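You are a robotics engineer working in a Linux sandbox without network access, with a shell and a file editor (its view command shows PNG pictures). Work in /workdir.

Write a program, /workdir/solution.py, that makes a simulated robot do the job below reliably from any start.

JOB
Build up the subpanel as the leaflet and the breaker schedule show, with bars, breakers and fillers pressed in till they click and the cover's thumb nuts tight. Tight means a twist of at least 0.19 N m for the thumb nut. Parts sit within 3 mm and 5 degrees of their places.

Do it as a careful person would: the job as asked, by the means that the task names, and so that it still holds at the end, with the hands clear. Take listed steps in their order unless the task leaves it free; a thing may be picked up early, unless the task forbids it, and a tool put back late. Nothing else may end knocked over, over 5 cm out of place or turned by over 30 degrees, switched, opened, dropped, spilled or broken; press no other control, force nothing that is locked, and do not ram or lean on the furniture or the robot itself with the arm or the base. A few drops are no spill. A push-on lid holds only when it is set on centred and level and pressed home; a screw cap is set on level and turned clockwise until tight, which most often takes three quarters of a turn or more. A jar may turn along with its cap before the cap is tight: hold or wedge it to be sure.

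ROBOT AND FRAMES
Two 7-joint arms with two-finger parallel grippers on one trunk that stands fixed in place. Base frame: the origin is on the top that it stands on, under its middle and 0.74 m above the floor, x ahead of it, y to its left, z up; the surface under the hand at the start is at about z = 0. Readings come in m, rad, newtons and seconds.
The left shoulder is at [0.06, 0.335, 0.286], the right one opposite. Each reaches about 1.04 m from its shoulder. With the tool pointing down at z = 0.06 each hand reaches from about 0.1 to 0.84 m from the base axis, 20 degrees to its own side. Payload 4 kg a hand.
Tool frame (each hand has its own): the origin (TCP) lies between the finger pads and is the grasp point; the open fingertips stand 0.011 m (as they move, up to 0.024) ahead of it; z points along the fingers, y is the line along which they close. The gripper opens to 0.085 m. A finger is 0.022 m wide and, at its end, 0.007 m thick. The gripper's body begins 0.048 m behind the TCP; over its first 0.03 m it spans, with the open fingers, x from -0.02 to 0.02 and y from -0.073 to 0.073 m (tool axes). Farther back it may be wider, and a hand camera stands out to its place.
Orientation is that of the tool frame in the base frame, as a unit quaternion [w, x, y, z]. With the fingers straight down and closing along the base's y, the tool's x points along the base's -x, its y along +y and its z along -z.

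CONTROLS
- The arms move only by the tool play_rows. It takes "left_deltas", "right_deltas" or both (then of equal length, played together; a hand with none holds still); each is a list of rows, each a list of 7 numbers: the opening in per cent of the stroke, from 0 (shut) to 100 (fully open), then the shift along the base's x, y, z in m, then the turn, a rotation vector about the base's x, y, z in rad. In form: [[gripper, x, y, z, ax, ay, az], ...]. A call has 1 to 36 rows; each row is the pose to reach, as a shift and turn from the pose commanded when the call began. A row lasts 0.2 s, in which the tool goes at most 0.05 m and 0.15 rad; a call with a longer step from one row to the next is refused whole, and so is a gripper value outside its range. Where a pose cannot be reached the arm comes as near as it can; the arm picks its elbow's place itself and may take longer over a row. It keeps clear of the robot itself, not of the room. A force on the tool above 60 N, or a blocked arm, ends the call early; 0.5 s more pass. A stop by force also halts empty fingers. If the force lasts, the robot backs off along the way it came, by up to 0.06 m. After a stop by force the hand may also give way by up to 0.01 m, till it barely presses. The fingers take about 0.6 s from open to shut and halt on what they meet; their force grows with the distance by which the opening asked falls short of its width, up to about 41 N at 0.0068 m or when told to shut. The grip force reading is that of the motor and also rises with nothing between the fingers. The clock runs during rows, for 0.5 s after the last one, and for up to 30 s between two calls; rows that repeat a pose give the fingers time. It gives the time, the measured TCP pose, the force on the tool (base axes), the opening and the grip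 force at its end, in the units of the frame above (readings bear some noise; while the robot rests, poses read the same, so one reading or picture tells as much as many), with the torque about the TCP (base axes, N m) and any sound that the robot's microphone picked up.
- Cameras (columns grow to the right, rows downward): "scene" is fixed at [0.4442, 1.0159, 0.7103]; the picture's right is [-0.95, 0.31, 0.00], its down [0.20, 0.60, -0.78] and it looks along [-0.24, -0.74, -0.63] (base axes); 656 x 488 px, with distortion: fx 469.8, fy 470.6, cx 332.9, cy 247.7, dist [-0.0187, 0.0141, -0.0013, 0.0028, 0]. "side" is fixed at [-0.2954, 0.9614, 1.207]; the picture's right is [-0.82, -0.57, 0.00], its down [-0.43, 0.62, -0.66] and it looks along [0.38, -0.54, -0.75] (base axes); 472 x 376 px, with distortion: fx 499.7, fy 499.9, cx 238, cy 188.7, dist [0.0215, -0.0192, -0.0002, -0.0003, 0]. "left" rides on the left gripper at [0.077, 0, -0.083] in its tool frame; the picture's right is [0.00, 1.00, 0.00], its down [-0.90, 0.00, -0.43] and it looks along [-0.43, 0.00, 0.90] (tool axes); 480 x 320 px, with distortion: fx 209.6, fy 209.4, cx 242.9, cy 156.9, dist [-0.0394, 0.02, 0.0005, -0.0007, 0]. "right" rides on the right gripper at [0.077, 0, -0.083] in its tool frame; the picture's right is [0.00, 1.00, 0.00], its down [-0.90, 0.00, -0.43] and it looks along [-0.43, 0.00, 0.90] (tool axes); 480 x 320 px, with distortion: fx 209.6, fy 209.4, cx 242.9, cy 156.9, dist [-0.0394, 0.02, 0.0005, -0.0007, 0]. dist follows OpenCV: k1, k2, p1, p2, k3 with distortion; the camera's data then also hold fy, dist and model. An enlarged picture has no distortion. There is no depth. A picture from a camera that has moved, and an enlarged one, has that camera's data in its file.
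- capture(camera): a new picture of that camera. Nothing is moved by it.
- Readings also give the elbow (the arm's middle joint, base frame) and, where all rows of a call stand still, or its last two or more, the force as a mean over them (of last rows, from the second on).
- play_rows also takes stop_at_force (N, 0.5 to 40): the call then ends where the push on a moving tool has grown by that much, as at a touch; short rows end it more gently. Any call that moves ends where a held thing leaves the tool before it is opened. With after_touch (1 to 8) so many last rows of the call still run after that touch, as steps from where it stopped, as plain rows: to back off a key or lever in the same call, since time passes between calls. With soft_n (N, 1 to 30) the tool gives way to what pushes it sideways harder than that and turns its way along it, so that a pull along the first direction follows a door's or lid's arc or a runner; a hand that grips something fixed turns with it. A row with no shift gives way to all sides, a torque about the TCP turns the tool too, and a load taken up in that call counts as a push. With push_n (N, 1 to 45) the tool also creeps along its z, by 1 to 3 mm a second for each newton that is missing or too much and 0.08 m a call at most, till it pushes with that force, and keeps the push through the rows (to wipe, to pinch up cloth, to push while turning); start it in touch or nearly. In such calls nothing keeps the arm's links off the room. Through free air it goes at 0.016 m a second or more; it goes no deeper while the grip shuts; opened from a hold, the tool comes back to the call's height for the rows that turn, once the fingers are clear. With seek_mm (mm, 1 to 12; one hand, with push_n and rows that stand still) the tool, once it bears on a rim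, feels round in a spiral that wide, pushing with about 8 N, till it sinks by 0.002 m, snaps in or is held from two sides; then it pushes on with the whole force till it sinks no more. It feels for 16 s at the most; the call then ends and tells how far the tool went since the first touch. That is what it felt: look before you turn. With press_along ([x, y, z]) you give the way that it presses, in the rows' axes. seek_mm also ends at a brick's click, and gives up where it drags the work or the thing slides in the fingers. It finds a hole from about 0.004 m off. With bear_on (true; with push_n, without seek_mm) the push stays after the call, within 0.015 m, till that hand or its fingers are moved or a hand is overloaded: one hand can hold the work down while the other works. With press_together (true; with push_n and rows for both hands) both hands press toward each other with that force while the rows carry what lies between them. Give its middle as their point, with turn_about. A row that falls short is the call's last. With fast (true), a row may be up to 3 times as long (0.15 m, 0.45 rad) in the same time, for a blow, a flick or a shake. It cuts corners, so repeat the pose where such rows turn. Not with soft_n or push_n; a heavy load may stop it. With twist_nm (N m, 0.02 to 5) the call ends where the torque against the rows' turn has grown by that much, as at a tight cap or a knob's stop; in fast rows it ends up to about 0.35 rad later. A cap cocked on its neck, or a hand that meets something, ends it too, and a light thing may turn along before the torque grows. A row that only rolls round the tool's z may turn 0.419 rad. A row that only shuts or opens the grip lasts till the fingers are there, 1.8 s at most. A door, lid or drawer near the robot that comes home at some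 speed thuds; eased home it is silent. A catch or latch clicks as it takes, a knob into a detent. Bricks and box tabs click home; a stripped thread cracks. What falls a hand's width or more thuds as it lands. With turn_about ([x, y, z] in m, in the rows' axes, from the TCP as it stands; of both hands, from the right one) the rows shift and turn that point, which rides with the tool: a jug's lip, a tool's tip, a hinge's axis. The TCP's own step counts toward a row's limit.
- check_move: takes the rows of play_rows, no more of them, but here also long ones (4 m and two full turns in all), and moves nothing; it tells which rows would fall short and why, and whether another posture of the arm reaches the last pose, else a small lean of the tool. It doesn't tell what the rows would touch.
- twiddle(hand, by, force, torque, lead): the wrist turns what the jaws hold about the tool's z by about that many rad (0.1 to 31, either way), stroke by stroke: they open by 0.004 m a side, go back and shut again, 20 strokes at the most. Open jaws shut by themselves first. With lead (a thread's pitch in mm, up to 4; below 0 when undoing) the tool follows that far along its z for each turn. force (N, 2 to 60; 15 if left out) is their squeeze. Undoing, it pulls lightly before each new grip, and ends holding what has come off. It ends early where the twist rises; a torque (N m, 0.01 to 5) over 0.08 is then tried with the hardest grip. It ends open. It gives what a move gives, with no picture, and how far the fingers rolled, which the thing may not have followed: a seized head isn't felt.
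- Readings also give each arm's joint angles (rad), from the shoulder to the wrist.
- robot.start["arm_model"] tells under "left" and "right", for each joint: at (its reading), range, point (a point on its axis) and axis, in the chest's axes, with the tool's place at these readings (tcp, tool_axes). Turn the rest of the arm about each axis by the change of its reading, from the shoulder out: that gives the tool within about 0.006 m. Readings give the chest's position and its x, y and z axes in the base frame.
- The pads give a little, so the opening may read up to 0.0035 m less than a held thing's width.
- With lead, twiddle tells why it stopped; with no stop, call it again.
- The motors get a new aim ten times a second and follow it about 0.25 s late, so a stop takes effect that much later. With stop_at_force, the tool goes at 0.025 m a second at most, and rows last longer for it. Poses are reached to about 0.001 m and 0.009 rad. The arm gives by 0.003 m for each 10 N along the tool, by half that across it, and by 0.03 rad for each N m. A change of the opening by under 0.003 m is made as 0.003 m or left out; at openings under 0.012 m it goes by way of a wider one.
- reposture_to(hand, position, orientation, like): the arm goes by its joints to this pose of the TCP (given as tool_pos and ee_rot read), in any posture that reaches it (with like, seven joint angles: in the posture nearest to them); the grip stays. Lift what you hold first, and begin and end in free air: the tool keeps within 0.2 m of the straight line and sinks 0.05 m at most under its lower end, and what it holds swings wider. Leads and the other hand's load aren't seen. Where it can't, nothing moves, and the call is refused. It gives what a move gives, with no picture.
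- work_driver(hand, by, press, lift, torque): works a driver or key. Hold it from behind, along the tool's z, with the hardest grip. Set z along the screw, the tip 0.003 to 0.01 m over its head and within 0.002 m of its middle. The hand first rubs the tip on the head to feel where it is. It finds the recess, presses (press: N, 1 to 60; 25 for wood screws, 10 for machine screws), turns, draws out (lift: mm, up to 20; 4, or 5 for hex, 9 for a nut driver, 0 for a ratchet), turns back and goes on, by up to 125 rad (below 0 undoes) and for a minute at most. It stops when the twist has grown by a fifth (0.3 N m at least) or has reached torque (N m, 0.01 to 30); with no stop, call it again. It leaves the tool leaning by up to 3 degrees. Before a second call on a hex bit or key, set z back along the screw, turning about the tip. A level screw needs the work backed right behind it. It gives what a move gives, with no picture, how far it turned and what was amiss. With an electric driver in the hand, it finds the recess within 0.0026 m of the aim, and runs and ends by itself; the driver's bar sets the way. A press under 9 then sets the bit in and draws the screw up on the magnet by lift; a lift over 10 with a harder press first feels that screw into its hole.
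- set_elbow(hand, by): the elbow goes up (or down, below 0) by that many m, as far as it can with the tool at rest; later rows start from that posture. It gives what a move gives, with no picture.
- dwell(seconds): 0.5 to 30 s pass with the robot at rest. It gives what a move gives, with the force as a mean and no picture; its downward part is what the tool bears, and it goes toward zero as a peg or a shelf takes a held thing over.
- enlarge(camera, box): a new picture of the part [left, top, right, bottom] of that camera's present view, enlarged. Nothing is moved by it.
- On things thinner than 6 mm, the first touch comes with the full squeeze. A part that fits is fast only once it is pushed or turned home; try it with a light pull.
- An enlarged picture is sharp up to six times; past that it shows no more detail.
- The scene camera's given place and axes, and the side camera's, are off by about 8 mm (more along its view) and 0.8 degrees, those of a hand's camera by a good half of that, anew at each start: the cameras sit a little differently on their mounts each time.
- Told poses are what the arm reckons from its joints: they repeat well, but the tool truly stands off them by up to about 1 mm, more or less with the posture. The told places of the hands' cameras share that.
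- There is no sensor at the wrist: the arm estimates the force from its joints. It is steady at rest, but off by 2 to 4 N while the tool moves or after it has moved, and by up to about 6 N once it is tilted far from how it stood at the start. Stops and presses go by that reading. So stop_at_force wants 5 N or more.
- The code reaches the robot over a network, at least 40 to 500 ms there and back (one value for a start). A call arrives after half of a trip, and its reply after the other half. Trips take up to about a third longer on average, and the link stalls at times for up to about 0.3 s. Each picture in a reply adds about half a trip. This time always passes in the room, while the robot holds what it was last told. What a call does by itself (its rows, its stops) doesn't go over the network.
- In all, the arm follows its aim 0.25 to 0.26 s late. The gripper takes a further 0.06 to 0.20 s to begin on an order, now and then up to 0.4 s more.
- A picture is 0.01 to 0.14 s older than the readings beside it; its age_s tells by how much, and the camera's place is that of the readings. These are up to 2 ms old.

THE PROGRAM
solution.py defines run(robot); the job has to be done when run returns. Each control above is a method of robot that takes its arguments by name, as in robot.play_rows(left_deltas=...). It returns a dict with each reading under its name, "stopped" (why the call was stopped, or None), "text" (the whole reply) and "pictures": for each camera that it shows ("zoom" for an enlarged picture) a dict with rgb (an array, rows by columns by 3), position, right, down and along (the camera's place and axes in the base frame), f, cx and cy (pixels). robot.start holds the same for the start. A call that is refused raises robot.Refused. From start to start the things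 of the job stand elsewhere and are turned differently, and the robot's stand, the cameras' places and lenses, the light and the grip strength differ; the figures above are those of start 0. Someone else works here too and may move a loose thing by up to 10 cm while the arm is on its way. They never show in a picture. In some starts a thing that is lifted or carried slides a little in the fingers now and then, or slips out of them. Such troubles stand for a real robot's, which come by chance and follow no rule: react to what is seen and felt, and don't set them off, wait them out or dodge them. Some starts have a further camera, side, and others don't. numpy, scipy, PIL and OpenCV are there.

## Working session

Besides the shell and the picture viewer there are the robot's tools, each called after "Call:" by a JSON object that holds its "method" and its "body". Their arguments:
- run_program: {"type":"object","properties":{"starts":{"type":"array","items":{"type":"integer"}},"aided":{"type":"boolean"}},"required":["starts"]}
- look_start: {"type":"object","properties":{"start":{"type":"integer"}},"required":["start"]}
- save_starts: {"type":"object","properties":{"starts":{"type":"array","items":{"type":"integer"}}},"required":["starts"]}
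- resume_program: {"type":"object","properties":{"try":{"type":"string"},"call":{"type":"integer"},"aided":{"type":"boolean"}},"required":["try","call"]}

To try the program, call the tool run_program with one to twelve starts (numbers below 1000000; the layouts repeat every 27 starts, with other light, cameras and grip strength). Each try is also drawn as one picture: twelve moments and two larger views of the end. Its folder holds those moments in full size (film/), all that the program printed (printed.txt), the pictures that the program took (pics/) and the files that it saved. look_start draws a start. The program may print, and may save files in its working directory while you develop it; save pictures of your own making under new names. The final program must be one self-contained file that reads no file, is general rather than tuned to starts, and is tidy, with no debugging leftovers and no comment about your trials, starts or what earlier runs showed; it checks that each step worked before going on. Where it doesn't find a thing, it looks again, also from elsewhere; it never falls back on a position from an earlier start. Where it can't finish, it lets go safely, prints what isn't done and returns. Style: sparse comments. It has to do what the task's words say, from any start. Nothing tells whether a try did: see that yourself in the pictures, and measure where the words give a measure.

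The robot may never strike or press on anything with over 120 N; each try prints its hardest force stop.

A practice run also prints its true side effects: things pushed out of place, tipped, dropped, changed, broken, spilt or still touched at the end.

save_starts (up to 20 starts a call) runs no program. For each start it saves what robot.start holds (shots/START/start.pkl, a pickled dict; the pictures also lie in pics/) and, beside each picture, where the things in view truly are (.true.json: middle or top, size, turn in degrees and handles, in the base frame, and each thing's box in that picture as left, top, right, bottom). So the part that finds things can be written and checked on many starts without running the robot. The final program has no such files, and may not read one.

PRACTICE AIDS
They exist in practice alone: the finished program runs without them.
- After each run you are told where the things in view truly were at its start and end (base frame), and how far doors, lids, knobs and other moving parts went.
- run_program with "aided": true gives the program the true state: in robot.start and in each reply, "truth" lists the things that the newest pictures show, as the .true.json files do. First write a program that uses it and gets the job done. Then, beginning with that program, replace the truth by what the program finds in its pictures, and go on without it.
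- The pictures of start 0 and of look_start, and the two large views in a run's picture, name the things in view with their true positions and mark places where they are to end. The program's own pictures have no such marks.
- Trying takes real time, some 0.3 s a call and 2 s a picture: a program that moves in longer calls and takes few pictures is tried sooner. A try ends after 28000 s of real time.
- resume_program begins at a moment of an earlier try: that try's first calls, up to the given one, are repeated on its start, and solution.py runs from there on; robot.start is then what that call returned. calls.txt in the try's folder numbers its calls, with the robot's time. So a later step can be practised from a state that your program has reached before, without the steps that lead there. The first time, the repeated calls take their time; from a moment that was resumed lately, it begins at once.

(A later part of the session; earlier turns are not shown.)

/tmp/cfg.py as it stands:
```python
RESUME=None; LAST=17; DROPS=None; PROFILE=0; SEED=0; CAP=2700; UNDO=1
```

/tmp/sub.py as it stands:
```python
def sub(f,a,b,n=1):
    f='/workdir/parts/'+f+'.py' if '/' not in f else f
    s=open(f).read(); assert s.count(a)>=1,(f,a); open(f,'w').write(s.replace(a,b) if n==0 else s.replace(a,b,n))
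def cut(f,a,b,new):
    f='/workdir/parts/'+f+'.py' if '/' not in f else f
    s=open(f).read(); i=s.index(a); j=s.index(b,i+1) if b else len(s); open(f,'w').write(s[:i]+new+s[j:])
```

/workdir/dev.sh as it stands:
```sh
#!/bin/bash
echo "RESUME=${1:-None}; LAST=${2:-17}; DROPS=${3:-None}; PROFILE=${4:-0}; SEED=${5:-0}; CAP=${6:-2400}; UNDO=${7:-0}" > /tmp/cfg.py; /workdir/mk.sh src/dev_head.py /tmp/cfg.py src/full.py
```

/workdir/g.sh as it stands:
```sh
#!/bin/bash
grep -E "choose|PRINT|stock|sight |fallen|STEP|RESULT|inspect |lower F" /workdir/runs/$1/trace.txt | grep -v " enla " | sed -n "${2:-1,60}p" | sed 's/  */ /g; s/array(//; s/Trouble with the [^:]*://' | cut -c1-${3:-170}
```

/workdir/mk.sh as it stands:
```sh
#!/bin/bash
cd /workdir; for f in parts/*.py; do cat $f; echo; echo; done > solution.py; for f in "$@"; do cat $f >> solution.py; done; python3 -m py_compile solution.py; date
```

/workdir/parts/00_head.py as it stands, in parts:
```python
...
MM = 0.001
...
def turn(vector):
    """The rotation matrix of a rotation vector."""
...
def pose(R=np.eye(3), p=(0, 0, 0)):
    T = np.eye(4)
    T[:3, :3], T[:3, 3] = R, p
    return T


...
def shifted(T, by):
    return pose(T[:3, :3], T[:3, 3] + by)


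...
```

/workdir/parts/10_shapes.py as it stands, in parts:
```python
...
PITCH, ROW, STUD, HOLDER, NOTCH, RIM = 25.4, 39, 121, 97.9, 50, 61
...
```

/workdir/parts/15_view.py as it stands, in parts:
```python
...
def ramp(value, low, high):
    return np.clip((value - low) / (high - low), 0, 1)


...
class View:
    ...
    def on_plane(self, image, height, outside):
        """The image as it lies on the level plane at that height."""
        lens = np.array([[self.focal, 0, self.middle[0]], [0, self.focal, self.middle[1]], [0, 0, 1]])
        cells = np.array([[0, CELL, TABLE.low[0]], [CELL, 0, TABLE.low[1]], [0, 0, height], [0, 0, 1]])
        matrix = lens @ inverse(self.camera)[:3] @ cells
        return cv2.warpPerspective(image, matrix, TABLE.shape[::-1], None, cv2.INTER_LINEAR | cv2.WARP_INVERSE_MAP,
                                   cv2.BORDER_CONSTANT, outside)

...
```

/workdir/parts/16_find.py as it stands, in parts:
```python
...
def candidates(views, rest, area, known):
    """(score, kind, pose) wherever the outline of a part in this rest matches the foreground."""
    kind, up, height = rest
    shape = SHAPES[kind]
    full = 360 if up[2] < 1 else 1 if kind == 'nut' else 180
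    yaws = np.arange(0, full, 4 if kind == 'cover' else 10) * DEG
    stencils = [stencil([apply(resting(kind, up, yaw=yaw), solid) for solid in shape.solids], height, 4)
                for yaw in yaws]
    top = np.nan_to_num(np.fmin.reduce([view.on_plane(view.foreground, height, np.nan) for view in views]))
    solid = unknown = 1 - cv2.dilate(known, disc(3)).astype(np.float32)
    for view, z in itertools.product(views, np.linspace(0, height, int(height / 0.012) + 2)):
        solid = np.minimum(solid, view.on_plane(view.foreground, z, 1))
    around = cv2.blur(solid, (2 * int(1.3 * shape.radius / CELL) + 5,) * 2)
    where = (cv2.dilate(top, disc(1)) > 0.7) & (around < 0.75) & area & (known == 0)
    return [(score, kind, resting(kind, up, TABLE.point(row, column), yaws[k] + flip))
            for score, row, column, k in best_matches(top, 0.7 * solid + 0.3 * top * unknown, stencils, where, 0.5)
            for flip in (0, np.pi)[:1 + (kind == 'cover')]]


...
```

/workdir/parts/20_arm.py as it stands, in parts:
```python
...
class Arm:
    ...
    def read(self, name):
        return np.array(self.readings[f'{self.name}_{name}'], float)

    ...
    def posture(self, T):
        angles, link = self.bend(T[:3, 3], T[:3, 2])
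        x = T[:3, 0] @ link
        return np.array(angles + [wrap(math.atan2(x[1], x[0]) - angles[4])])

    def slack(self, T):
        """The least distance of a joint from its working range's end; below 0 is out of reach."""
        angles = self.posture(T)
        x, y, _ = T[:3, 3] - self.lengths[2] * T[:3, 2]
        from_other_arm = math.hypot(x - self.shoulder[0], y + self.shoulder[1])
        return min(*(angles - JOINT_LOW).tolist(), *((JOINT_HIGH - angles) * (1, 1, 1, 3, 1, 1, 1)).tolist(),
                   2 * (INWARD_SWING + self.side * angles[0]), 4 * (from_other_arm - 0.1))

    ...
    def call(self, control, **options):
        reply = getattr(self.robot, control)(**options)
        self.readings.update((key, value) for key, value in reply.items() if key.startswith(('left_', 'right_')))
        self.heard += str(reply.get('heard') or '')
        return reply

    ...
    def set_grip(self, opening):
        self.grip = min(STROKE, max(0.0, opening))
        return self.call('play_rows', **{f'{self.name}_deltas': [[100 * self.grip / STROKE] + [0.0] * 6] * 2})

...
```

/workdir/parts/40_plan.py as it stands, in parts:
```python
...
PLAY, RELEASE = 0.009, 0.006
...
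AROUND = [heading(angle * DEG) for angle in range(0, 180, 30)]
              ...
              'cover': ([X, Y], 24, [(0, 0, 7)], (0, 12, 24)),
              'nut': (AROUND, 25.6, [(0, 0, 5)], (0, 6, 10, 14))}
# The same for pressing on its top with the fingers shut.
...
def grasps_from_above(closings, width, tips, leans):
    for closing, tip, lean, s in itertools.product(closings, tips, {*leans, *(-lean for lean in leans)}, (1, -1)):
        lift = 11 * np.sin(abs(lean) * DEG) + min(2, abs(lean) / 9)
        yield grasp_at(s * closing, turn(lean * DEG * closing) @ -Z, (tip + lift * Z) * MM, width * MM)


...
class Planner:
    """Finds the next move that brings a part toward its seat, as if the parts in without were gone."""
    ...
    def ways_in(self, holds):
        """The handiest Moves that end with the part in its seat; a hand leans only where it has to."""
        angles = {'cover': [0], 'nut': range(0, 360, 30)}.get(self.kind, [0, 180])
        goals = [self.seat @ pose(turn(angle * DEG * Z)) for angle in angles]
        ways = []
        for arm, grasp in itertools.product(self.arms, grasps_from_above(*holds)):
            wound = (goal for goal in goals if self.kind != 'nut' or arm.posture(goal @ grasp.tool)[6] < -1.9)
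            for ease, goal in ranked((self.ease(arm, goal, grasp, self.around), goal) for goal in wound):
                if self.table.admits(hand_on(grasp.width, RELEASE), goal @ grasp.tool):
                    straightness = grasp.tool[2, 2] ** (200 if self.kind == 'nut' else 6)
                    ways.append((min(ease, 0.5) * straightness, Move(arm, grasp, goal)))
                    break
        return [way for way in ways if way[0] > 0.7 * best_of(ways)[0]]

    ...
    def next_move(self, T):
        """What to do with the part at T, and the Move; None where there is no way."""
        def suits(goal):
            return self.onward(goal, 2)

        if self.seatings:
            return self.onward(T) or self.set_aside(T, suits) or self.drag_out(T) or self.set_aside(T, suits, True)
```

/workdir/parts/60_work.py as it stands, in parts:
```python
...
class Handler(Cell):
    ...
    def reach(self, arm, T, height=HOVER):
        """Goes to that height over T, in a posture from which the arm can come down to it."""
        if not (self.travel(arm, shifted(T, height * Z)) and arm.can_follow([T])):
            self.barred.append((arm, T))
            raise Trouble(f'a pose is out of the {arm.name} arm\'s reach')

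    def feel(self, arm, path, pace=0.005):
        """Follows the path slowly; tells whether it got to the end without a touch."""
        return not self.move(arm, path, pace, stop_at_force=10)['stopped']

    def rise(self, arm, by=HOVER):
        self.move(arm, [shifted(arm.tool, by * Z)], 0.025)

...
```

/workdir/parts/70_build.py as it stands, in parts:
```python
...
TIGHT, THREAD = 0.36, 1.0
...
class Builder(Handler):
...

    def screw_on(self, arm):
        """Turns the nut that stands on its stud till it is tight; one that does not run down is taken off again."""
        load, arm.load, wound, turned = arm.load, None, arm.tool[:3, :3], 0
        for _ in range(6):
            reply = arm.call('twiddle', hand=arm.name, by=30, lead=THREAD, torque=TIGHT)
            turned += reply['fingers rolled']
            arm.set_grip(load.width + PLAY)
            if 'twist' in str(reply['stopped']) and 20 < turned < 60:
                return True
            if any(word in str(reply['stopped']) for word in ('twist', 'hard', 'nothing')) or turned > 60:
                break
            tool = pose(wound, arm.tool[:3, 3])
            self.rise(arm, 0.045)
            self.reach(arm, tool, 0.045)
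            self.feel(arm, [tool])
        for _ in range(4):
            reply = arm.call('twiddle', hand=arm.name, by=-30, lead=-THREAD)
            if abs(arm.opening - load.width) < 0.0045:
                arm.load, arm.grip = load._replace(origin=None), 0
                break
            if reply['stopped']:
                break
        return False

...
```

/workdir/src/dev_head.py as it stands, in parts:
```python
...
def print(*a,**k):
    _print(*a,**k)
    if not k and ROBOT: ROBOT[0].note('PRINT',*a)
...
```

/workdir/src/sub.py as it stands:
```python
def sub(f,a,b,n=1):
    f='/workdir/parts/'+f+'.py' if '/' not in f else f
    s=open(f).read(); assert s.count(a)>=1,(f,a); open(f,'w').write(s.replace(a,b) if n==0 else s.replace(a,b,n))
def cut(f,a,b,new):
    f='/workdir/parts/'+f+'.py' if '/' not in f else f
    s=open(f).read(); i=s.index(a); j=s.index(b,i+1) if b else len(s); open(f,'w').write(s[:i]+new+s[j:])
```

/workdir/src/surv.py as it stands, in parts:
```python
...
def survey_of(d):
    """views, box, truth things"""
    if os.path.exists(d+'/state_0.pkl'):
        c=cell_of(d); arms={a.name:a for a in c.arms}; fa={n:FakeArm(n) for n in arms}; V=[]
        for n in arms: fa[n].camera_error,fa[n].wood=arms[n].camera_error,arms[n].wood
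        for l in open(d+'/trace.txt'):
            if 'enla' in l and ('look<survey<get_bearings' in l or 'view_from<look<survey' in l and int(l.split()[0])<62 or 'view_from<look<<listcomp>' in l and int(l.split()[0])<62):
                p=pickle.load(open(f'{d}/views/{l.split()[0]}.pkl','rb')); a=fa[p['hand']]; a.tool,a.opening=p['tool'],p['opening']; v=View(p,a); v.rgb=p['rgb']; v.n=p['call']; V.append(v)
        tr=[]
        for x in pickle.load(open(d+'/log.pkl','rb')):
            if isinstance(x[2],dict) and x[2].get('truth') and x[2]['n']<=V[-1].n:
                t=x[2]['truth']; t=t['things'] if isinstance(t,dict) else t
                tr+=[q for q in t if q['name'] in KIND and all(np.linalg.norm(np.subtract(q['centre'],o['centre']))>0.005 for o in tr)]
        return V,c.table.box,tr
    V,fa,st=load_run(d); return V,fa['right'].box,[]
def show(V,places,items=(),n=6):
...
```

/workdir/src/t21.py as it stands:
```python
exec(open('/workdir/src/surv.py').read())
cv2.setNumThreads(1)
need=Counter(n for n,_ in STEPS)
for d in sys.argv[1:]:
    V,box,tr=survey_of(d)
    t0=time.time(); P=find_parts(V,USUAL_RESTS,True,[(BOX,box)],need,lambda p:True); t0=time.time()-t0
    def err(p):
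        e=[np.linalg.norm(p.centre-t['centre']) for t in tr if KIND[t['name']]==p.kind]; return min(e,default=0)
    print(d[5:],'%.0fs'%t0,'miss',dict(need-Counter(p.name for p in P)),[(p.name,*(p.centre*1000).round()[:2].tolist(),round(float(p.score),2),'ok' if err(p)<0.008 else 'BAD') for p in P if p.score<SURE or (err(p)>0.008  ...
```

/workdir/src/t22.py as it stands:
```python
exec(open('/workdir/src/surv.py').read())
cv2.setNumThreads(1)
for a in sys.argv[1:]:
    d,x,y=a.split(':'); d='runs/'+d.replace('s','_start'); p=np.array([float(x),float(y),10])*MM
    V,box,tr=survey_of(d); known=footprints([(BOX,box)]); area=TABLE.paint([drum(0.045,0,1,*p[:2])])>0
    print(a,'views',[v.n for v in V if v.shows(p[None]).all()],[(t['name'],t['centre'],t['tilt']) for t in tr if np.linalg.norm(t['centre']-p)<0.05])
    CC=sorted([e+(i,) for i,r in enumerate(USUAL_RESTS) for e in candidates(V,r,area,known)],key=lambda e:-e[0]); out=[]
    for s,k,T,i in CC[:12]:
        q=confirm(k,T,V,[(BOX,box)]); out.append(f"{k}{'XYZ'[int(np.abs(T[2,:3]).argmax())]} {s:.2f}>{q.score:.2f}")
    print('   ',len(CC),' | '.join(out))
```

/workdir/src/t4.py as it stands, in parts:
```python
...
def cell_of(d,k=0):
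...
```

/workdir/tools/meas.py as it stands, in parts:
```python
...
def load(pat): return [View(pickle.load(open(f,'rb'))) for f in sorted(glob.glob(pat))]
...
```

```bash
cd /workdir; cat > /tmp/t.py <<'EOF'
import sys; sys.argv=sys.argv[:1]
exec(open('/workdir/src/t4.py').read().split("if __name__")[0])
c=cell_of('runs/028_start37',15); print(c.arms[0].lengths,c.arms[0].shoulder)
st=pickle.load(open('runs/028_start37/start.pkl','rb')); print(st['arm_model']['right']['range'])
seat=c.table.box@pose(p=np.array([-STUD,0,64])*MM)
for arm in c.arms:
  for lean in (0,3,6,10,14):
    best=[]
    for g in grasps_from_above(AROUND,25.6,[(0,0,5)],[lean]):
        T=seat@g.tool; best.append((round(arm.slack(T),2),round(arm.slack(shifted(T,0.1*Z)),2),arm.posture(T).round(2).tolist()))
    print(arm.name,lean,max(best))
for d in open('layouts.txt').read().split():
    c=cell_of(d); print(d[-2:],(c.table.box[:2,3]*1000).round(),end=' ')
    for s in (-1,1):
        seat=c.table.box@pose(p=np.array([s*STUD,0,64])*MM); T=seat@next(grasps_from_above(AROUND,25.6,[(0,0,5)],[0])).tool
        print([round(max(a.slack(T@pose(turn(y*Z))) for y in range(6)),2) for a in c.arms],end=' ')
    print()
EOF
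OMP_NUM_THREADS=1 python3 /tmp/t.py
```

```text
[0.42078993571614803, 0.314419242413692, 0.30950040387695776] [0.06 0.33 0.29]
[[-3.05433, 3.05433], [-2.19911, 2.19911], [-3.05433, 3.05433], [0.03491, 2.53073], [-3.05433, 3.05433], [-2.04204, 2.04204], [-3.05433, 3.05433]]
left 0 (-0.4, -0.4, [-1.36, 1.42, 0.0, 0.0, -0.0, 1.72, 2.83])
left 3 (-0.4, -0.4, [-1.34, 1.42, 0.0, 0.0, -0.04, 1.76, 2.32])
left 6 (-0.2, -0.4, [-1.35, 1.33, 0.0, 0.2, -0.02, 1.51, 0.22])
left 10 (0.14, -0.21, [-1.34, 1.18, 0.0, 0.54, -0.04, 1.25, 0.24])
left 14 (0.24, 0.13, [-1.33, 1.1, 0.0, 0.74, -0.06, 1.07, 0.26])
right 0 (-0.24, 0.41, [-0.46, 0.18, 0.0, 2.63, -0.0, 0.33, 2.15])
right 3 (-0.1, 0.52, [-0.47, 0.21, 0.0, 2.58, 0.01, 0.4, 0.05])
right 6 (0.05, 0.63, [-0.47, 0.24, 0.0, 2.53, 0.01, 0.47, 0.04])
right 10 (0.23, 0.77, [-0.48, 0.28, 0.0, 2.47, 0.01, 0.57, 0.03])
right 14 (0.42, 0.9, [-0.48, 0.32, 0.0, 2.41, 0.02, 0.65, 0.03])
t0 [320. 121.] [0.58, 0.65] [1.0, 1.0] 
t1 [320. -79.] [1.0, 0.99] [0.74, 0.72] 
t2 [ 320. -379.] [0.57, 0.54] [-0.4, 0.9] 
t3 [ 270. -430.] [0.38, 0.03] [-0.4, 0.85] 
t4 [ 320. -530.] [-0.4, 0.56] [-0.4, 1.0] 
t5 [ 320. -380.] [0.56, 0.54] [-0.4, 0.91] 
t6 [ 319. -480.] [-0.4, 0.45] [-0.4, 1.0] 
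t7 [321. 121.] [0.59, 0.65] [1.0, 1.0] 
t8 [ 319. -281.] [0.81, 0.9] [-0.4, 0.53] 
t9 [ 320. -279.] [0.82, 0.91] [-0.4, 0.53] 
10 [ 221. -530.] [-0.4, -0.23] [-0.4, 0.99] 
11 [ 271. -530.] [-0.4, 0.15] [-0.4, 1.0] 
12 [ 321. -381.] [0.56, 0.54] [-0.4, 0.92] 
13 [321. 119.] [0.6, 0.66] [1.0, 1.0] 
14 [320. 120.] [0.59, 0.65] [1.0, 1.0] 
15 [ 319. -280.] [0.82, 0.9] [-0.4, 0.54] 
16 [ 319. -580.] [-0.4, 0.71] [-0.4, 1.0] 
17 [320.  21.] [1.0, 0.85] [0.91, 1.0] 
18 [ 321. -530.] [-0.4, 0.57] [-0.4, 1.0] 
19 [ 270. -531.] [-0.4, 0.15] [-0.4, 1.0] 
20 [ 321. -279.] [0.82, 0.92] [-0.4, 0.54] 
21 [ 270. -529.] [-0.4, 0.14] [-0.4, 1.0] 
22 [ 320. -381.] [0.56, 0.53] [-0.4, 0.91] 
23 [320.  20.] [1.0, 0.85] [0.91, 1.0] 
24 [319. 120.] [0.58, 0.65] [1.0, 1.0] 
25 [320. 120.] [0.59, 0.65] [1.0, 1.0] 
26 [319. 121.] [0.58, 0.65] [1.0, 1.0] 
```

```bash
cd /workdir; cat > /tmp/e.py <<'EOF'
exec(open('/workdir/src/sub.py').read())
sub('40_plan',"(0, 6, 10, 14))}","(0, 4, 8, 11))}")
sub('40_plan',"""            wound = (goal for goal in goals if self.kind != 'nut' or arm.posture(goal @ grasp.tool)[6] < -1.9)
""","""            rolls = self.kind == 'nut' and grasp.tool[2, 2] < -0.999
            wound = (goal for goal in goals if not rolls or arm.posture(goal @ grasp.tool)[6] < -1.9)
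""")
cut('70_build',"    def screw_on(self, arm):","        for _ in range(4):",'''    def screw_on(self, arm):
        """Turns the nut that stands on its stud till it is tight; one that does not run down is taken off again."""
        load, arm.load, start, turned = arm.load, None, arm.tool, 0
        # A leaning hand rolls askew to the nut, so it takes short strokes.
        leaning = start[2, 2] > -0.999
        for _ in range(100 if leaning else 7):
            reply = arm.call('twiddle', hand=arm.name, by=0.7 if leaning else 30, lead=THREAD, torque=TIGHT)
            turned += reply['fingers rolled']
            arm.set_grip(load.width + PLAY)
            if 'twist' in str(reply['stopped']) and 20 < turned < 60:
                return True
            if 'twist' in str(reply['stopped']) or 'hard' in str(reply['stopped']) or turned > 60:
                break
            tool = shifted(start, -turned / (2 * np.pi) * THREAD * MM * Z)
            if leaning:
                self.feel(arm, [tool @ pose(turn(-0.35 * Z))], 0.02)
            else:
                self.rise(arm, 0.045)
                self.reach(arm, tool, 0.045)
                self.feel(arm, [tool])
''')
EOF
python3 /tmp/e.py; grep "STATE 15" runs/028_start37/trace.txt; ./dev.sh "('/workdir/runs/028_start37/state_15.pkl',15)" 16 None 0 0 900 0; cat > /tmp/t.py <<'EOF'
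import sys; sys.argv=sys.argv[:1]
exec(open('/workdir/src/t4.py').read().split("if __name__")[0])
for d in ('runs/028_start37','runs/026_start46','runs/011_start3'):
    c=cell_of(d,15); p=[p for p in c.table.parts if p.kind=='nut'][0]
    P=Planner(c,p,pose(p=np.array([-STUD,0,64])*MM)); print(d,[(round(e,2),m.arm.name,round(np.degrees(np.arccos(-m.grasp.tool[2,2]))),m.arm.posture(m.goal@m.grasp.tool)[[3,6]].round(2).tolist()) for e,m in P.seatings][:5], P.next_move(p.pose)[0])
EOF
OMP_NUM_THREADS=1 python3 /tmp/t.py
```

```text
    STATE 15 at call 805
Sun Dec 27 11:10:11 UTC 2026
runs/028_start37 [(np.float64(0.05), 'right', 8, [2.5, 0.04]), (np.float64(0.05), 'right', 8, [2.5, 0.04]), (np.float64(0.05), 'right', 8, [2.5, 0.04]), (np.float64(0.05), 'right', 8, [2.5, 0.04]), (np.float64(0.05), 'right', 8, [2.5, 0.04])] seat
runs/026_start46 [(np.float64(0.34), 'right', 0, [2.5, -1.94]), (np.float64(0.34), 'right', 0, [2.5, -1.94]), (np.float64(0.3), 'right', 4, [2.45, -2.6]), (np.float64(0.31), 'right', 4, [2.44, 0.12]), (np.float64(0.31), 'right', 4, [2.44, 0.12])] seat
runs/011_start3 [(np.float64(0.43), 'left', 0, [0.78, -2.3]), (np.float64(0.43), 'left', 0, [0.78, -2.3]), (np.float64(0.31), 'left', 4, [0.93, -0.22]), (np.float64(0.31), 'left', 4, [0.89, 2.37]), (np.float64(0.31), 'left', 4, [0.89, 2.37])] set down
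```

```bash
cd /workdir; sed -i 's/(0, 4, 8, 11))}/(0, 8, 11))}/' parts/40_plan.py; ./dev.sh "('/workdir/runs/028_start37/state_15.pkl',15)" 16 None 0 0 900 0
```

```text
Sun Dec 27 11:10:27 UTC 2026
```

Call:
{"method": "resume_program", "body": {"try": "028_start37", "call": 805, "aided": true}}

```text
start 37: the program ran to its end; ended at 2489 s after 224 calls; force stops 0; side effects: none; picture: runs/029_start37/film.png
truly, at the start (base frame, m): cable entry middle [0.141, -0.073, 0.017], turned -23.0 degrees; cable entry middle [0.095, -0.247, 0.017], turned -8.0 degrees; subpanel cover middle [0.297, -0.234, 0.016], turned -175.0 degrees; double breaker middle [0.39, -0.626, 0.025], turned 162.0 degrees; single breaker middle [0.035, -0.721, 0.012], turned -27.0 degrees; single breaker middle [0.36, -0.508, 0.012], turned 47.0 degrees; single breaker middle [0.163, -0.952, 0.012], turned 96.0 degrees; single breaker middle [-0.012, -0.843, 0.012], turned -124.0 degrees; double breaker middle [0.276, -0.914, 0.025], turned -120.0 degrees; single breaker middle [0.027, -0.985, 0.012], turned 176.0 degrees; single breaker middle [0.382, -0.778, 0.012], turned 91.0 degrees; neutral bar middle [0.07, -0.491, 0.007], turned -172.0 degrees; ground bar middle [0.259, -0.807, 0.007], turned 115.0 degrees; filler plate middle [0.317, -1.006, 0.012], turned 79.0 degrees; thumb nut middle [0.042, -0.603, 0.008], turned 83.0 degrees; filler plate middle [0.213, -0.714, 0.012], turned -113.0 degrees
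truly, at the end (base frame, m): cable entry middle [0.323, -0.58, 0.044], turned 90.0 degrees; cable entry middle [0.324, -0.48, 0.044], turned -90.0 degrees; subpanel cover middle [0.22, -0.531, 0.077], turned 90.0 degrees; double breaker middle [0.259, -0.479, 0.051], turned -90.0 degrees; single breaker middle [0.259, -0.517, 0.051], turned -90.0 degrees; single breaker middle [0.259, -0.543, 0.051], turned -90.0 degrees; single breaker middle [0.259, -0.568, 0.051], turned -90.0 degrees; single breaker middle [0.181, -0.594, 0.051], turned 90.0 degrees; double breaker middle [0.181, -0.53, 0.051], turned -90.0 degrees; single breaker middle [0.181, -0.568, 0.051], turned 90.0 degrees; single breaker middle [0.181, -0.492, 0.051], turned -90.0 degrees; neutral bar middle [0.22, -0.432, 0.015], turned -90.0 degrees; ground bar middle [0.22, -0.628, 0.015], turned -90.0 degrees; filler plate middle [0.181, -0.467, 0.07], turned -90.0 degrees; thumb nut middle [0.22, -0.409, 0.071], turned 49.0 degrees; filler plate middle [0.259, -0.594, 0.07], turned -89.0 degrees
The subpanel is built up.
```

```bash
cd /workdir; grep -E "twid|lower " runs/029_start37/trace.txt | sed 's/  */ /g' | cut -c1-200 | awk 'NR<8 || NR%10==0 || NR>50'; ./g.sh 028_start37 1,200 | grep -B3 -A8 "slipped" | head -50
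```

```text
869 1952s play r travel<reach<lower p[ 221.7 -410.9 139.4] F[ 2. -2. -2.] w24.0 
870 0s chec r can_follow<reach<lower 
871 0s enla r close_up<look_at_load<lower 
 lower True gap 5.7
876 1966s twid r screw_on<seat<bring p[ 221. -410.5 101. ] F[ 5. -2. -1.] w36.3 {'fingers rolled': 0.698, 'strokes': 1}
879 1978s twid r screw_on<seat<bring p[ 222.6 -410.9 100.9] F[ 3. -1. -1.] w39.6 {'fingers rolled': 0.698, 'strokes': 1}
882 1988s twid r screw_on<seat<bring p[ 221.2 -410.6 101.5] F[ 3. 0. -1.] w37.2 {'fingers rolled': 0.698, 'strokes': 1}
891 2019s twid r screw_on<seat<bring p[ 222.7 -410.8 100.7] F[ 4. -2. -1.] w37.2 {'fingers rolled': 0.698, 'strokes': 1}
921 2122s twid r screw_on<seat<bring p[ 222.8 -411.2 99.4] F[ 4. -2. -1.] w37.2 {'fingers rolled': 0.698, 'strokes': 1}
951 2223s twid r screw_on<seat<bring p[ 221.8 -411.3 98.8] F[ 5. -3. -2.] w37.2 {'fingers rolled': 0.698, 'strokes': 1}
981 2325s twid r screw_on<seat<bring p[ 222.3 -410.3 97.5] F[ 4. -1. -0.] w37.2 {'fingers rolled': 0.698, 'strokes': 1}
1011 2426s twid r screw_on<seat<bring p[ 221.7 -411.1 96.5] F[ 5. -1. -1.] w37.2 {'fingers rolled': 0.698, 'strokes': 1}
1014 2436s twid r screw_on<seat<bring p[ 221.6 -411.3 95.7] F[ 2. -3. -1.] w37.2 {'fingers rolled': 0.698, 'strokes': 1}
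1017 2447s twid r screw_on<seat<bring p[ 222.4 -410.4 96.3] F[ 3. -2. -1.] w37.2 {'fingers rolled': 0.698, 'strokes': 1}
1020 2457s twid r screw_on<seat<bring p[ 222.4 -410.3 95.8] F[ 4. -2. -0.] w36.3 {'fingers rolled': 0.698, 'strokes': 1}
1023 2468s twid r screw_on<seat<bring p[ 222.2 -410.3 95.9] F[ 1. -2. -0.] w37.2 {'fingers rolled': 0.698, 'strokes': 1}
1026 2484s twid r screw_on<seat<bring p[ 222.4 -410.3 96. ] F[ 2. -1. -1.] w37.2 {'stopped': 'the twist at the wrist rose to the torque asked for', 'fingers rolled': 0.035, 'strokes': 2}
 sight cable entry [ 0.9 0.6 0.2 -0. 0. 0.3] score 1.96 true-est [-0.3 1.1 0.6] z0.017 tilt 0 yaw -8.0
 choose ('cable entry', [ 0.24, -0.07, 0.02]), 'seat', 'right')
 sight cable entry [-1.1 -0.7 -0.2 -0. -0. 0.3] score 1.84 true-est [0.1 0.7 0.3] z0.017 tilt 0 yaw -60.0
 PRINT  the cable entry slipped out of the fingers
 stock missing {'cable entry': 1, 'thumb nut': 1} []
 stock missing {'cable entry': 1, 'thumb nut': 1} []
 fallen cable entry 11s [-393.94 86.35 20.42] up [ 0. -0. 1.] support 0.83 true-est [-0.3 0.7 0.1] z0.02 tilt 0 yaw -65.0
 fallen thumb nut 12s not found
 choose ('cable entry', [ 0.3 , -0.14, 0.02]), 'seat', 'right')
 sight cable entry [-0.8 0.9 -0.2 0. -0.3 0.2] score 0.90 true-est [ 0.6 -0.1 0.3] z0.02 tilt 0 yaw -65.0
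 inspect True cable entry [ 0.8 -0.3 0.5 -0.1 0.2 -0.1] support 0.81 | seat true-est [1.7 0.3 0.6] z0.044 tilt 0 yaw -90.0
 STEP 1 cable entry
--
 STEP 7 10 A breaker
 choose ('10 A breaker', [ 0.16, -0.95, 0.01]), 'set down', 'right')
 sight 10 A breaker [-0. 0.9 0.4 0. 0. 0.2] score 1.80 true-est [ 1.3 0. -0.7] z0.012 tilt 90 yaw 96.0
 PRINT  the 10 A breaker slipped out of the fingers
 stock missing {'thumb nut': 1} [('10', 159, -954, 13, 1.64)]
 stock missing {'thumb nut': 1} []
 choose ('10 A breaker', [ 0.16, -0.95, 0.01]), 'set down', 'right')
 sight 10 A breaker [ 0. 0.6 0.4 -0. 0. 0.2] score 1.78 true-est [ 1.4 0.1 -0.9] z0.012 tilt 90 yaw 92.0
 choose ('10 A breaker', [ 0.05, -0.72, 0.01]), 'set down', 'right')
 sight 10 A breaker [-0.1 0. 0.5 -0. 0. -0.2] score 1.78 true-est [ 1. 0.9 -0.9] z0.012 tilt 90 yaw -60.0
 choose ('10 A breaker', [ 0.05, -0.72, 0.04]), 'seat', 'right')
 sight 10 A breaker [-0.2 -0.4 -0.1 -0.1 -0.3 0.4] score 1.82 true-est [0.4 0.3 0.7] z0.036 tilt 0 yaw -30.0
--
 fallen thumb nut 12s [-121.19 0.64 77.27] up [0.03 0.06 1. ] support 0.59 true-est [0.2 0.5 0.2] z0.077 tilt 0 yaw -59.0
 choose ('thumb nut', [ 0.22, -0.41, 0.08]), 'seat', 'right')
 sight thumb nut [ 0. 0.2 0.1 -0.1 0.1 0.3] score 0.66 true-est [0.2 0.3 0.1] z0.077 tilt 0 yaw -59.0
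 PRINT  the thumb nut slipped out of the fingers
 stock missing {'thumb nut': 1} []
 stock missing {'thumb nut': 1} []
 fallen thumb nut 12s [-121.05 0.44 77.1 ] up [-0.03 0.03 1. ] support 0.60 true-est [0.4 0.7 0.3] z0.077 tilt 0 yaw -51.0
 choose ('thumb nut', [ 0.22, -0.41, 0.08]), 'seat', 'right')
 sight thumb nut [ 0.2 0.4 0. 0. -0.1 -0.1] score 0.62 true-est [0.3 0.3 0.3] z0.077 tilt 0 yaw -51.0
 PRINT  the thumb nut slipped out of the fingers
 stock missing {'thumb nut': 1} []
 stock missing {'thumb nut': 1} []
 fallen thumb nut 7s [-121.21 0.59 77.25] up [-0.04 0.06 1. ] support 0.66 true-est [0.3 0.5 0.2] z0.077 tilt 0 yaw -42.0
 choose ('thumb nut', [ 0.22, -0.41, 0.08]), 'seat', 'right')
 sight thumb nut [ 0.1 0.1 0.1 0. 0.1 -0.1] score 0.66 true-est [0.2 0.4 0.1] z0.077 tilt 0 yaw -42.0
 PRINT  the right arm was stopped: stopped in row 2 (right hand): the force on the tool passed its limit at 60 N (the readings are from after the stop); the commanded pos
 PRINT Trouble: the thumb nut slipped out of the fingers
 stock missing {'thumb nut': 1} []
 stock missing {'thumb nut': 1} []
 fallen thumb nut 12s [-120.94 0.55 77. ] up [ 0.05 -0.03 1. ] support 0.66 true-est [0.3 0.8 0.4] z0.077 tilt 0 yaw -41.0
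 choose ('thumb nut', [ 0.22, -0.41, 0.08]), 'seat', 'right')
 sight thumb nut [-0. 0.4 0.3 0.2 0.2 0. ] score 0.74 true-est [0.3 0.4 0.2] z0.077 tilt 0 yaw -41.0
 PRINT  the right arm was stopped: stopped in row 2 (right hand): the force on the tool passed its limit at 60 N (the readings are from after the stop); the commanded pos
 PRINT Trouble: the thumb nut slipped out of the fingers
```

```bash
cd /workdir; python3 - <<'EOF'
exec(open('/workdir/src/sub.py').read())
sub('src/surv.py',"""            if 'enla' in l and ('look<survey<get_bearings' in l or 'view_from<look<survey' in l and int(l.split()[0])<62 or 'view_from<look<<listcomp>' in l and int(l.split()[0])<62):""","""            if 'enla' in l and 'look' not in l: break
            if 'enla' in l:""")
EOF
OMP_NUM_THREADS=1 timeout 570 python3 src/t21.py runs/028_start37 & OMP_NUM_THREADS=1 timeout 570 python3 src/t21.py runs/028_start76; wait;  OMP_NUM_THREADS=1 python3 src/t22.py 028s37:42:-603
```

```text
028_start37 68s miss {'thumb nut': 1} []
028_start76 74s miss {} []
028s37:42:-603 views [27, 29, 72, 78, 80] [('thumb nut', [0.042, -0.603, 0.008], 0)]
    0 
```

```bash
cd /workdir; cat > /tmp/t.py <<'EOF'
exec(open('/workdir/src/surv.py').read())
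V,box,tr=survey_of('runs/028_start37'); print([v.n for v in V]); show(V,[(0.042,-0.603,0.01)])
EOF
OMP_NUM_THREADS=1 python3 /tmp/t.py
```

```text
[5, 7, 9, 14, 16, 18, 20, 22, 25, 27, 29, 31, 33, 35, 37, 42, 44, 46, 49, 51, 53, 55, 57, 59, 61, 63, 70, 72, 78, 80, 82, 84, 86, 88, 90, 92]
```

View /workdir/v/a.png

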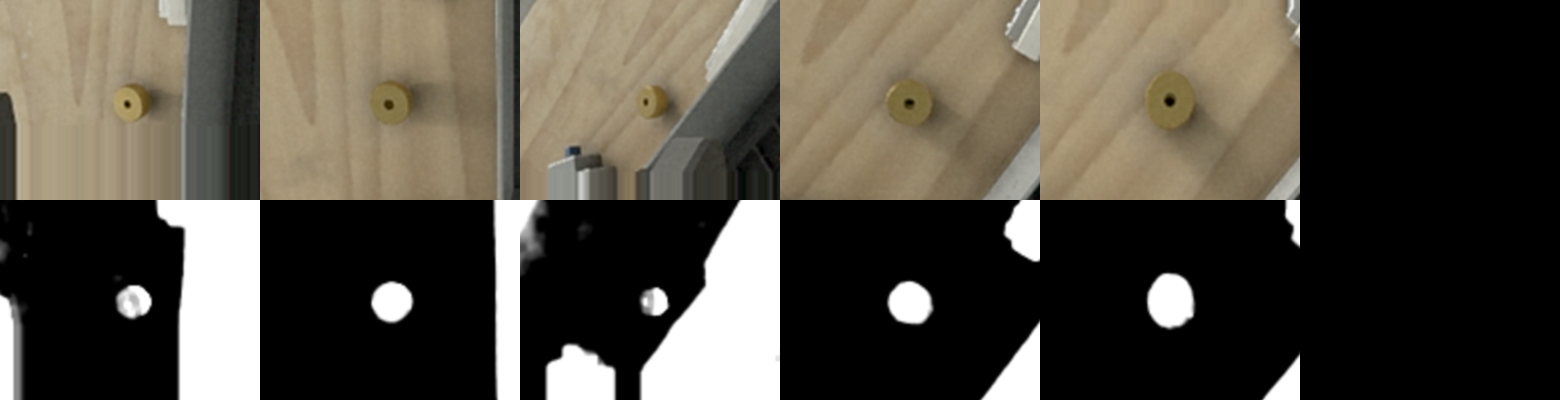

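```bash
cd /workdir; python3 - <<'EOF'
exec(open('/workdir/src/sub.py').read())
sub('16_find',"""    top = np.nan_to_num(np.fmin.reduce([view.on_plane(view.foreground, height, np.nan) for view in views]))
""","""    top = np.nan_to_num(np.fmin.reduce([view.on_plane(view.foreground, height, np.nan) for view in views]))
    top = ramp(top, 0.1, 0.6)
""")
EOF
OMP_NUM_THREADS=1 timeout 570 python3 src/t21.py runs/028_start37 runs/023_start34 runs/023_start36 runs/027_start33 & OMP_NUM_THREADS=1 timeout 570 python3 src/t21.py runs/028_start76 runs/023_start43 runs/027_start73 runs/020_start20; wait
```

```text
028_start37 57s miss {} []
028_start76 59s miss {} [('20 A breaker', 509.0, -529.0, 1.35, 'ok')]
023_start34 45s miss {} [('20 A breaker', 482.0, -76.0, 1.33, 'ok'), ('15 A breaker', 326.0, -327.0, 1.31, 'ok'), ('60 A breaker', 332.0, -211.0, 1.21, 'ok'), ('filler', 244.0, -209.0, 1.19, 'ok'), ('thumb nut', 85.0, -253.0, 1.34, 'ok'), ('10 A breaker', 321.0, -90.0, 1.16, 'ok'), ('30 A breaker', 443.0, -182.0, 1.15, 'ok')]
023_start43 44s miss {} [('cable entry', 186.0, -186.0, 1.32, 'ok'), ('filler', 295.0, -912.0, 1.31, 'ok'), ('15 A breaker', 338.0, -793.0, 1.23, 'ok'), ('20 A breaker', 216.0, -766.0, 1.23, 'ok')]
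023_start36 32s miss {} [('ground bar', 229.0, -575.0, 1.28, 'ok')]
027_start73 45s miss {'15 A breaker': 1} [('ground bar', 394.0, -639.0, 1.34, 'ok'), ('15 A breaker', 440.0, -640.0, 1.32, 'ok')]
020_start20 39s miss {} [('20 A breaker', 67.0, -493.0, 1.31, 'ok'), ('neutral bar', 180.0, -80.0, 1.29, 'ok')]
027_start33 55s miss {'cable entry': 1} [('15 A breaker', 267.0, -969.0, 1.13, 'ok')]
```

```bash
cd /workdir; ./dev.sh None 17 None 0 0 2400 0
```

```text
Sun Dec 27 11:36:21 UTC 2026
```

Call:
{"method": "run_program", "body": {"starts": [100,60,97,48], "aided": true}}

```text
start 100: the program ran to its end; ended at 2931 s after 1221 calls; force stops 0; side effects: none; picture: runs/030_start100/film.png
truly, at the start (base frame, m): cable entry middle [0.246, -0.08, 0.017], turned -106.0 degrees; cable entry middle [0.058, -0.507, 0.017], turned 152.0 degrees; subpanel cover middle [0.345, -0.262, 0.016], turned -179.0 degrees; double breaker middle [0.402, -0.76, 0.025], turned -89.0 degrees; single breaker middle [0.44, -0.642, 0.012], turned -16.0 degrees; single breaker middle [-0.014, -0.686, 0.012], turned -101.0 degrees; single breaker middle [0.092, -0.888, 0.012], turned -156.0 degrees; single breaker middle [0.206, -0.74, 0.012], turned 137.0 degrees; double breaker middle [0.482, -0.903, 0.025], turned 139.0 degrees; single breaker middle [0.206, -1.038, 0.012], turned 96.0 degrees; single breaker middle [0.439, -0.444, 0.012], turned -165.0 degrees; neutral bar middle [0.101, -0.156, 0.007], turned -122.0 degrees; ground bar middle [0.393, -0.641, 0.007], turned 7.0 degrees; filler plate middle [0.11, -0.756, 0.012], turned -67.0 degrees; thumb nut middle [0.094, -0.561, 0.008], turned -65.0 degrees; filler plate middle [0.21,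 -0.89, 0.012], turned 29.0 degrees
truly, at the end (base frame, m): cable entry middle [0.373, -0.58, 0.044], turned 90.0 degrees; cable entry middle [0.373, -0.48, 0.044], turned -90.0 degrees; subpanel cover middle [0.27, -0.53, 0.077], turned -90.0 degrees; double breaker middle [0.309, -0.479, 0.051], turned -90.0 degrees; single breaker middle [0.309, -0.517, 0.051], turned -90.0 degrees; single breaker middle [0.231, -0.594, 0.051], turned -90.0 degrees; single breaker middle [0.309, -0.568, 0.051], turned -90.0 degrees; single breaker middle [0.231, -0.492, 0.051], turned -90.0 degrees; double breaker middle [0.231, -0.53, 0.051], turned -90.0 degrees; single breaker middle [0.231, -0.568, 0.051], turned 90.0 degrees; single breaker middle [0.309, -0.543, 0.051], turned 90.0 degrees; neutral bar middle [0.27, -0.432, 0.015], turned 90.0 degrees; ground bar middle [0.27, -0.628, 0.015], turned 90.0 degrees; filler plate middle [0.309, -0.594, 0.07], turned -90.0 degrees; thumb nut middle [0.27, -0.409, 0.071], turned 79.0 degrees; filler plate middle [0.231, -0.467, 0.07], turned -90.0 degrees
Trouble with the ground bar: the ground bar is not where it was
Trouble with the ground bar: there is no way to take the ground bar
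Trouble with the ground bar: the ground bar is not where it was
Trouble with the ground bar: the fingers missed the ground bar
Trouble with the ground bar: the ground bar slipped out of the fingers
Trouble with the ground bar: the other hand missed the ground bar
Trouble with the ground bar: the ground bar slipped out of the fingers
Trouble with the 20 A breaker: the 20 A breaker slipped out of the fingers
Trouble with the 20 A breaker: the 20 A breaker slipped out of the fingers
Trouble with the 20 A breaker: the 20 A breaker slipped out of the fingers
Trouble with the cover: the cover slipped out of the fingers
Trouble with the filler: the filler slipped out of the fingers
Trouble with the thumb nut: the thumb nut slipped out of the fingers
The subpanel is built up.

start 60: the program ran to its end; ended at 2236 s after 832 calls; force stops 0; side effects: none; picture: runs/030_start60/film.png
truly, at the start (base frame, m): cable entry middle [0.111, -0.122, 0.017], turned 167.0 degrees; cable entry middle [0.185, -0.337, 0.017], turned 55.0 degrees; subpanel cover middle [0.377, -0.218, 0.016], turned 179.0 degrees; double breaker middle [0.499, -0.482, 0.025], turned -152.0 degrees; single breaker middle [0.51, -0.938, 0.012], turned 0.0 degrees; single breaker middle [0.313, -0.77, 0.012], turned -124.0 degrees; single breaker middle [0.106, -0.691, 0.012], turned 162.0 degrees; single breaker middle [0.198, -0.594, 0.036], turned -5.0 degrees; double breaker middle [0.363, -0.969, 0.025], turned 165.0 degrees; single breaker middle [0.266, -0.969, 0.012], turned 176.0 degrees; single breaker middle [0.592, -0.796, 0.012], turned 178.0 degrees; neutral bar middle [0.088, -0.213, 0.007], turned 134.0 degrees; ground bar middle [0.276, -0.708, 0.007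], turned 110.0 degrees; filler plate middle [0.139, -0.909, 0.012], turned 63.0 degrees; thumb nut middle [0.134, -0.586, 0.008], turned -137.0 degrees; filler plate middle [0.233, -0.854, 0.012], turned -97.0 degrees
truly, at the end (base frame, m): cable entry middle [0.424, -0.53, 0.044], turned -90.0 degrees; cable entry middle [0.424, -0.43, 0.044], turned -90.0 degrees; subpanel cover middle [0.319, -0.479, 0.077], turned 90.0 degrees; double breaker middle [0.359, -0.429, 0.051], turned -90.0 degrees; single breaker middle [0.281, -0.518, 0.051], turned -90.0 degrees; single breaker middle [0.281, -0.442, 0.051], turned -90.0 degrees; single breaker middle [0.359, -0.518, 0.051], turned -90.0 degrees; single breaker middle [0.359, -0.493, 0.051], turned 90.0 degrees; double breaker middle [0.281, -0.48, 0.051], turned 90.0 degrees; single breaker middle [0.359, -0.467, 0.051], turned -90.0 degrees; single breaker middle [0.281, -0.543, 0.051], turned -90.0 degrees; neutral bar middle [0.32, -0.382, 0.015], turned 90.0 degrees; ground bar middle [0.32, -0.578, 0.015], turned -90.0 degrees; filler plate middle [0.281, -0.415, 0.07], turned -90.0 degrees; thumb nut middle [0.32, -0.359, 0.071], turned 40.0 degrees; filler plate middle [0.358, -0.543, 0.07], turned 90.0 degrees
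Trouble with the 15 A breaker: the 15 A breaker slipped out of the fingers
Trouble with the 30 A breaker: the 30 A breaker slipped out of the fingers
Trouble with the 20 A breaker: the 20 A breaker slipped out of the fingers
Trouble with the filler: the fingers missed the filler
The subpanel is built up.

start 97: the program ran to its end; ended at 122 s after 65 calls; force stops 1, the hardest at 60 N; side effects: none; picture: runs/030_start97/film.png
truly, at the start (base frame, m): cable entry middle [0.185, -0.189, 0.017], turned -108.0 degrees; cable entry middle [0.153, -0.354, 0.017], turned -25.0 degrees; subpanel cover middle [0.403, -0.305, 0.016], turned 84.0 degrees; double breaker middle [0.539, -0.916, 0.025], turned -43.0 degrees; single breaker middle [0.498, -0.784, 0.012], turned -86.0 degrees; single breaker middle [0.041, -0.913, 0.012], turned -151.0 degrees; single breaker middle [0.022, -0.799, 0.012], turned 79.0 degrees; single breaker middle [0.219, -0.844, 0.012], turned 119.0 degrees; double breaker middle [0.421, -1.011, 0.025], turned 74.0 degrees; single breaker middle [0.337, -0.792, 0.012], turned -58.0 degrees; single breaker middle [0.213, -0.765, 0.012], turned -74.0 degrees; neutral bar middle [0.11, -0.466, 0.007], turned -81.0 degrees; ground bar middle [0.114, -0.582, 0.007], turned -174.0 degrees; filler plate middle [0.293, -0.911, 0.012], turned 34.0 degrees; thumb nut middle [0.241, -1.024, 0.008], turned 40.0 degrees; filler plate middle [0.449, -0.918, 0.012], turned 168.0 degrees
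truly, at the end (base frame, m): cable entry middle [0.185, -0.189, 0.017], turned -108.0 degrees; cable entry middle [0.153, -0.354, 0.017], turned -25.0 degrees; subpanel cover middle [0.403, -0.305, 0.016], turned 84.0 degrees; double breaker middle [0.539, -0.916, 0.025], turned -43.0 degrees; single breaker middle [0.498, -0.784, 0.012], turned -86.0 degrees; single breaker middle [0.041, -0.913, 0.012], turned -151.0 degrees; single breaker middle [0.022, -0.799, 0.012], turned 79.0 degrees; single breaker middle [0.219, -0.844, 0.012], turned 119.0 degrees; double breaker middle [0.421, -1.011, 0.025], turned 74.0 degrees; single breaker middle [0.337, -0.792, 0.012], turned -58.0 degrees; single breaker middle [0.213, -0.765, 0.012], turned -74.0 degrees; neutral bar middle [0.11, -0.466, 0.007], turned -81.0 degrees; ground bar middle [0.114, -0.582, 0.007], turned -174.0 degrees; filler plate middle [0.293, -0.911, 0.012], turned 34.0 degrees; thumb nut middle [0.241, -1.024, 0.008], turned 40.0 degrees; filler plate middle [0.449, -0.918, 0.012], turned 168.0 degrees
Trouble: the left arm was stopped: stopped in row 12 (left hand): the force on the tool passed its limit at 60 N (the readings are from after the stop); the commanded pose is now the measured one
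Not done: cable entry, cable entry, neutral bar, ground bar, 60 A breaker, 15 A breaker, 20 A breaker, 10 A breaker, 20 A breaker, 30 A breaker, 15 A breaker, 20 A breaker, cover, filler, filler, thumb nut, thumb nut

start 48: the program ran to its end; ended at 293 s after 143 calls; force stops 0; side effects: none; picture: runs/030_start48/film.png
truly, at the start (base frame, m): cable entry middle [0.16, -0.094, 0.017], turned -87.0 degrees; cable entry middle [0.144, -0.547, 0.017], turned -136.0 degrees; subpanel cover middle [0.353, -0.26, 0.016], turned -180.0 degrees; double breaker middle [0.262, -0.86, 0.025], turned -103.0 degrees; single breaker middle [0.437, -0.583, 0.012], turned -12.0 degrees; single breaker middle [0.48, -0.857, 0.012], turned 105.0 degrees; single breaker middle [0.039, -0.718, 0.012], turned -172.0 degrees; single breaker middle [0.231, -0.731, 0.012], turned -98.0 degrees; double breaker middle [0.29, -1.004, 0.025], turned -97.0 degrees; single breaker middle [0.436, -0.969, 0.012], turned -169.0 degrees; single breaker middle [0.415, -0.443, 0.012], turned -35.0 degrees; neutral bar middle [0.114, -0.182, 0.007], turned -24.0 degrees; ground bar middle [-0.007, -0.939, 0.007], turned 91.0 degrees; filler plate middle [0.104, -1.007, 0.012], turned 40.0 degrees; thumb nut middle [0.08, -0.848, 0.008], turned -115.0 degrees; filler plate middle [0.359, -0.714, 0.012], turned -155.0 degrees
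truly, at the end (base frame, m): cable entry middle [0.16, -0.094, 0.017], turned -87.0 degrees; cable entry middle [0.144, -0.547, 0.017], turned -136.0 degrees; subpanel cover middle [0.353, -0.26, 0.016], turned -180.0 degrees; double breaker middle [0.262, -0.86, 0.025], turned -103.0 degrees; single breaker middle [0.437, -0.583, 0.012], turned -12.0 degrees; single breaker middle [0.48, -0.857, 0.012], turned 105.0 degrees; single breaker middle [0.039, -0.718, 0.012], turned -172.0 degrees; single breaker middle [0.231, -0.731, 0.012], turned -98.0 degrees; double breaker middle [0.29, -1.004, 0.025], turned -97.0 degrees; single breaker middle [0.436, -0.969, 0.012], turned -169.0 degrees; single breaker middle [0.415, -0.443, 0.012], turned -35.0 degrees; neutral bar middle [0.114, -0.182, 0.007], turned -24.0 degrees; ground bar middle [-0.007, -0.939, 0.007], turned 91.0 degrees; filler plate middle [0.104, -1.007, 0.012], turned 40.0 degrees; thumb nut middle [0.08, -0.848, 0.008], turned -115.0 degrees; filler plate middle [0.359, -0.714, 0.012], turned -155.0 degrees
Trouble: the box was not found
Not done: cable entry, cable entry, neutral bar, ground bar, 60 A breaker, 15 A breaker, 20 A breaker, 10 A breaker, 20 A breaker, 30 A breaker, 15 A breaker, 20 A breaker, cover, filler, filler, thumb nut, thumb nut
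```

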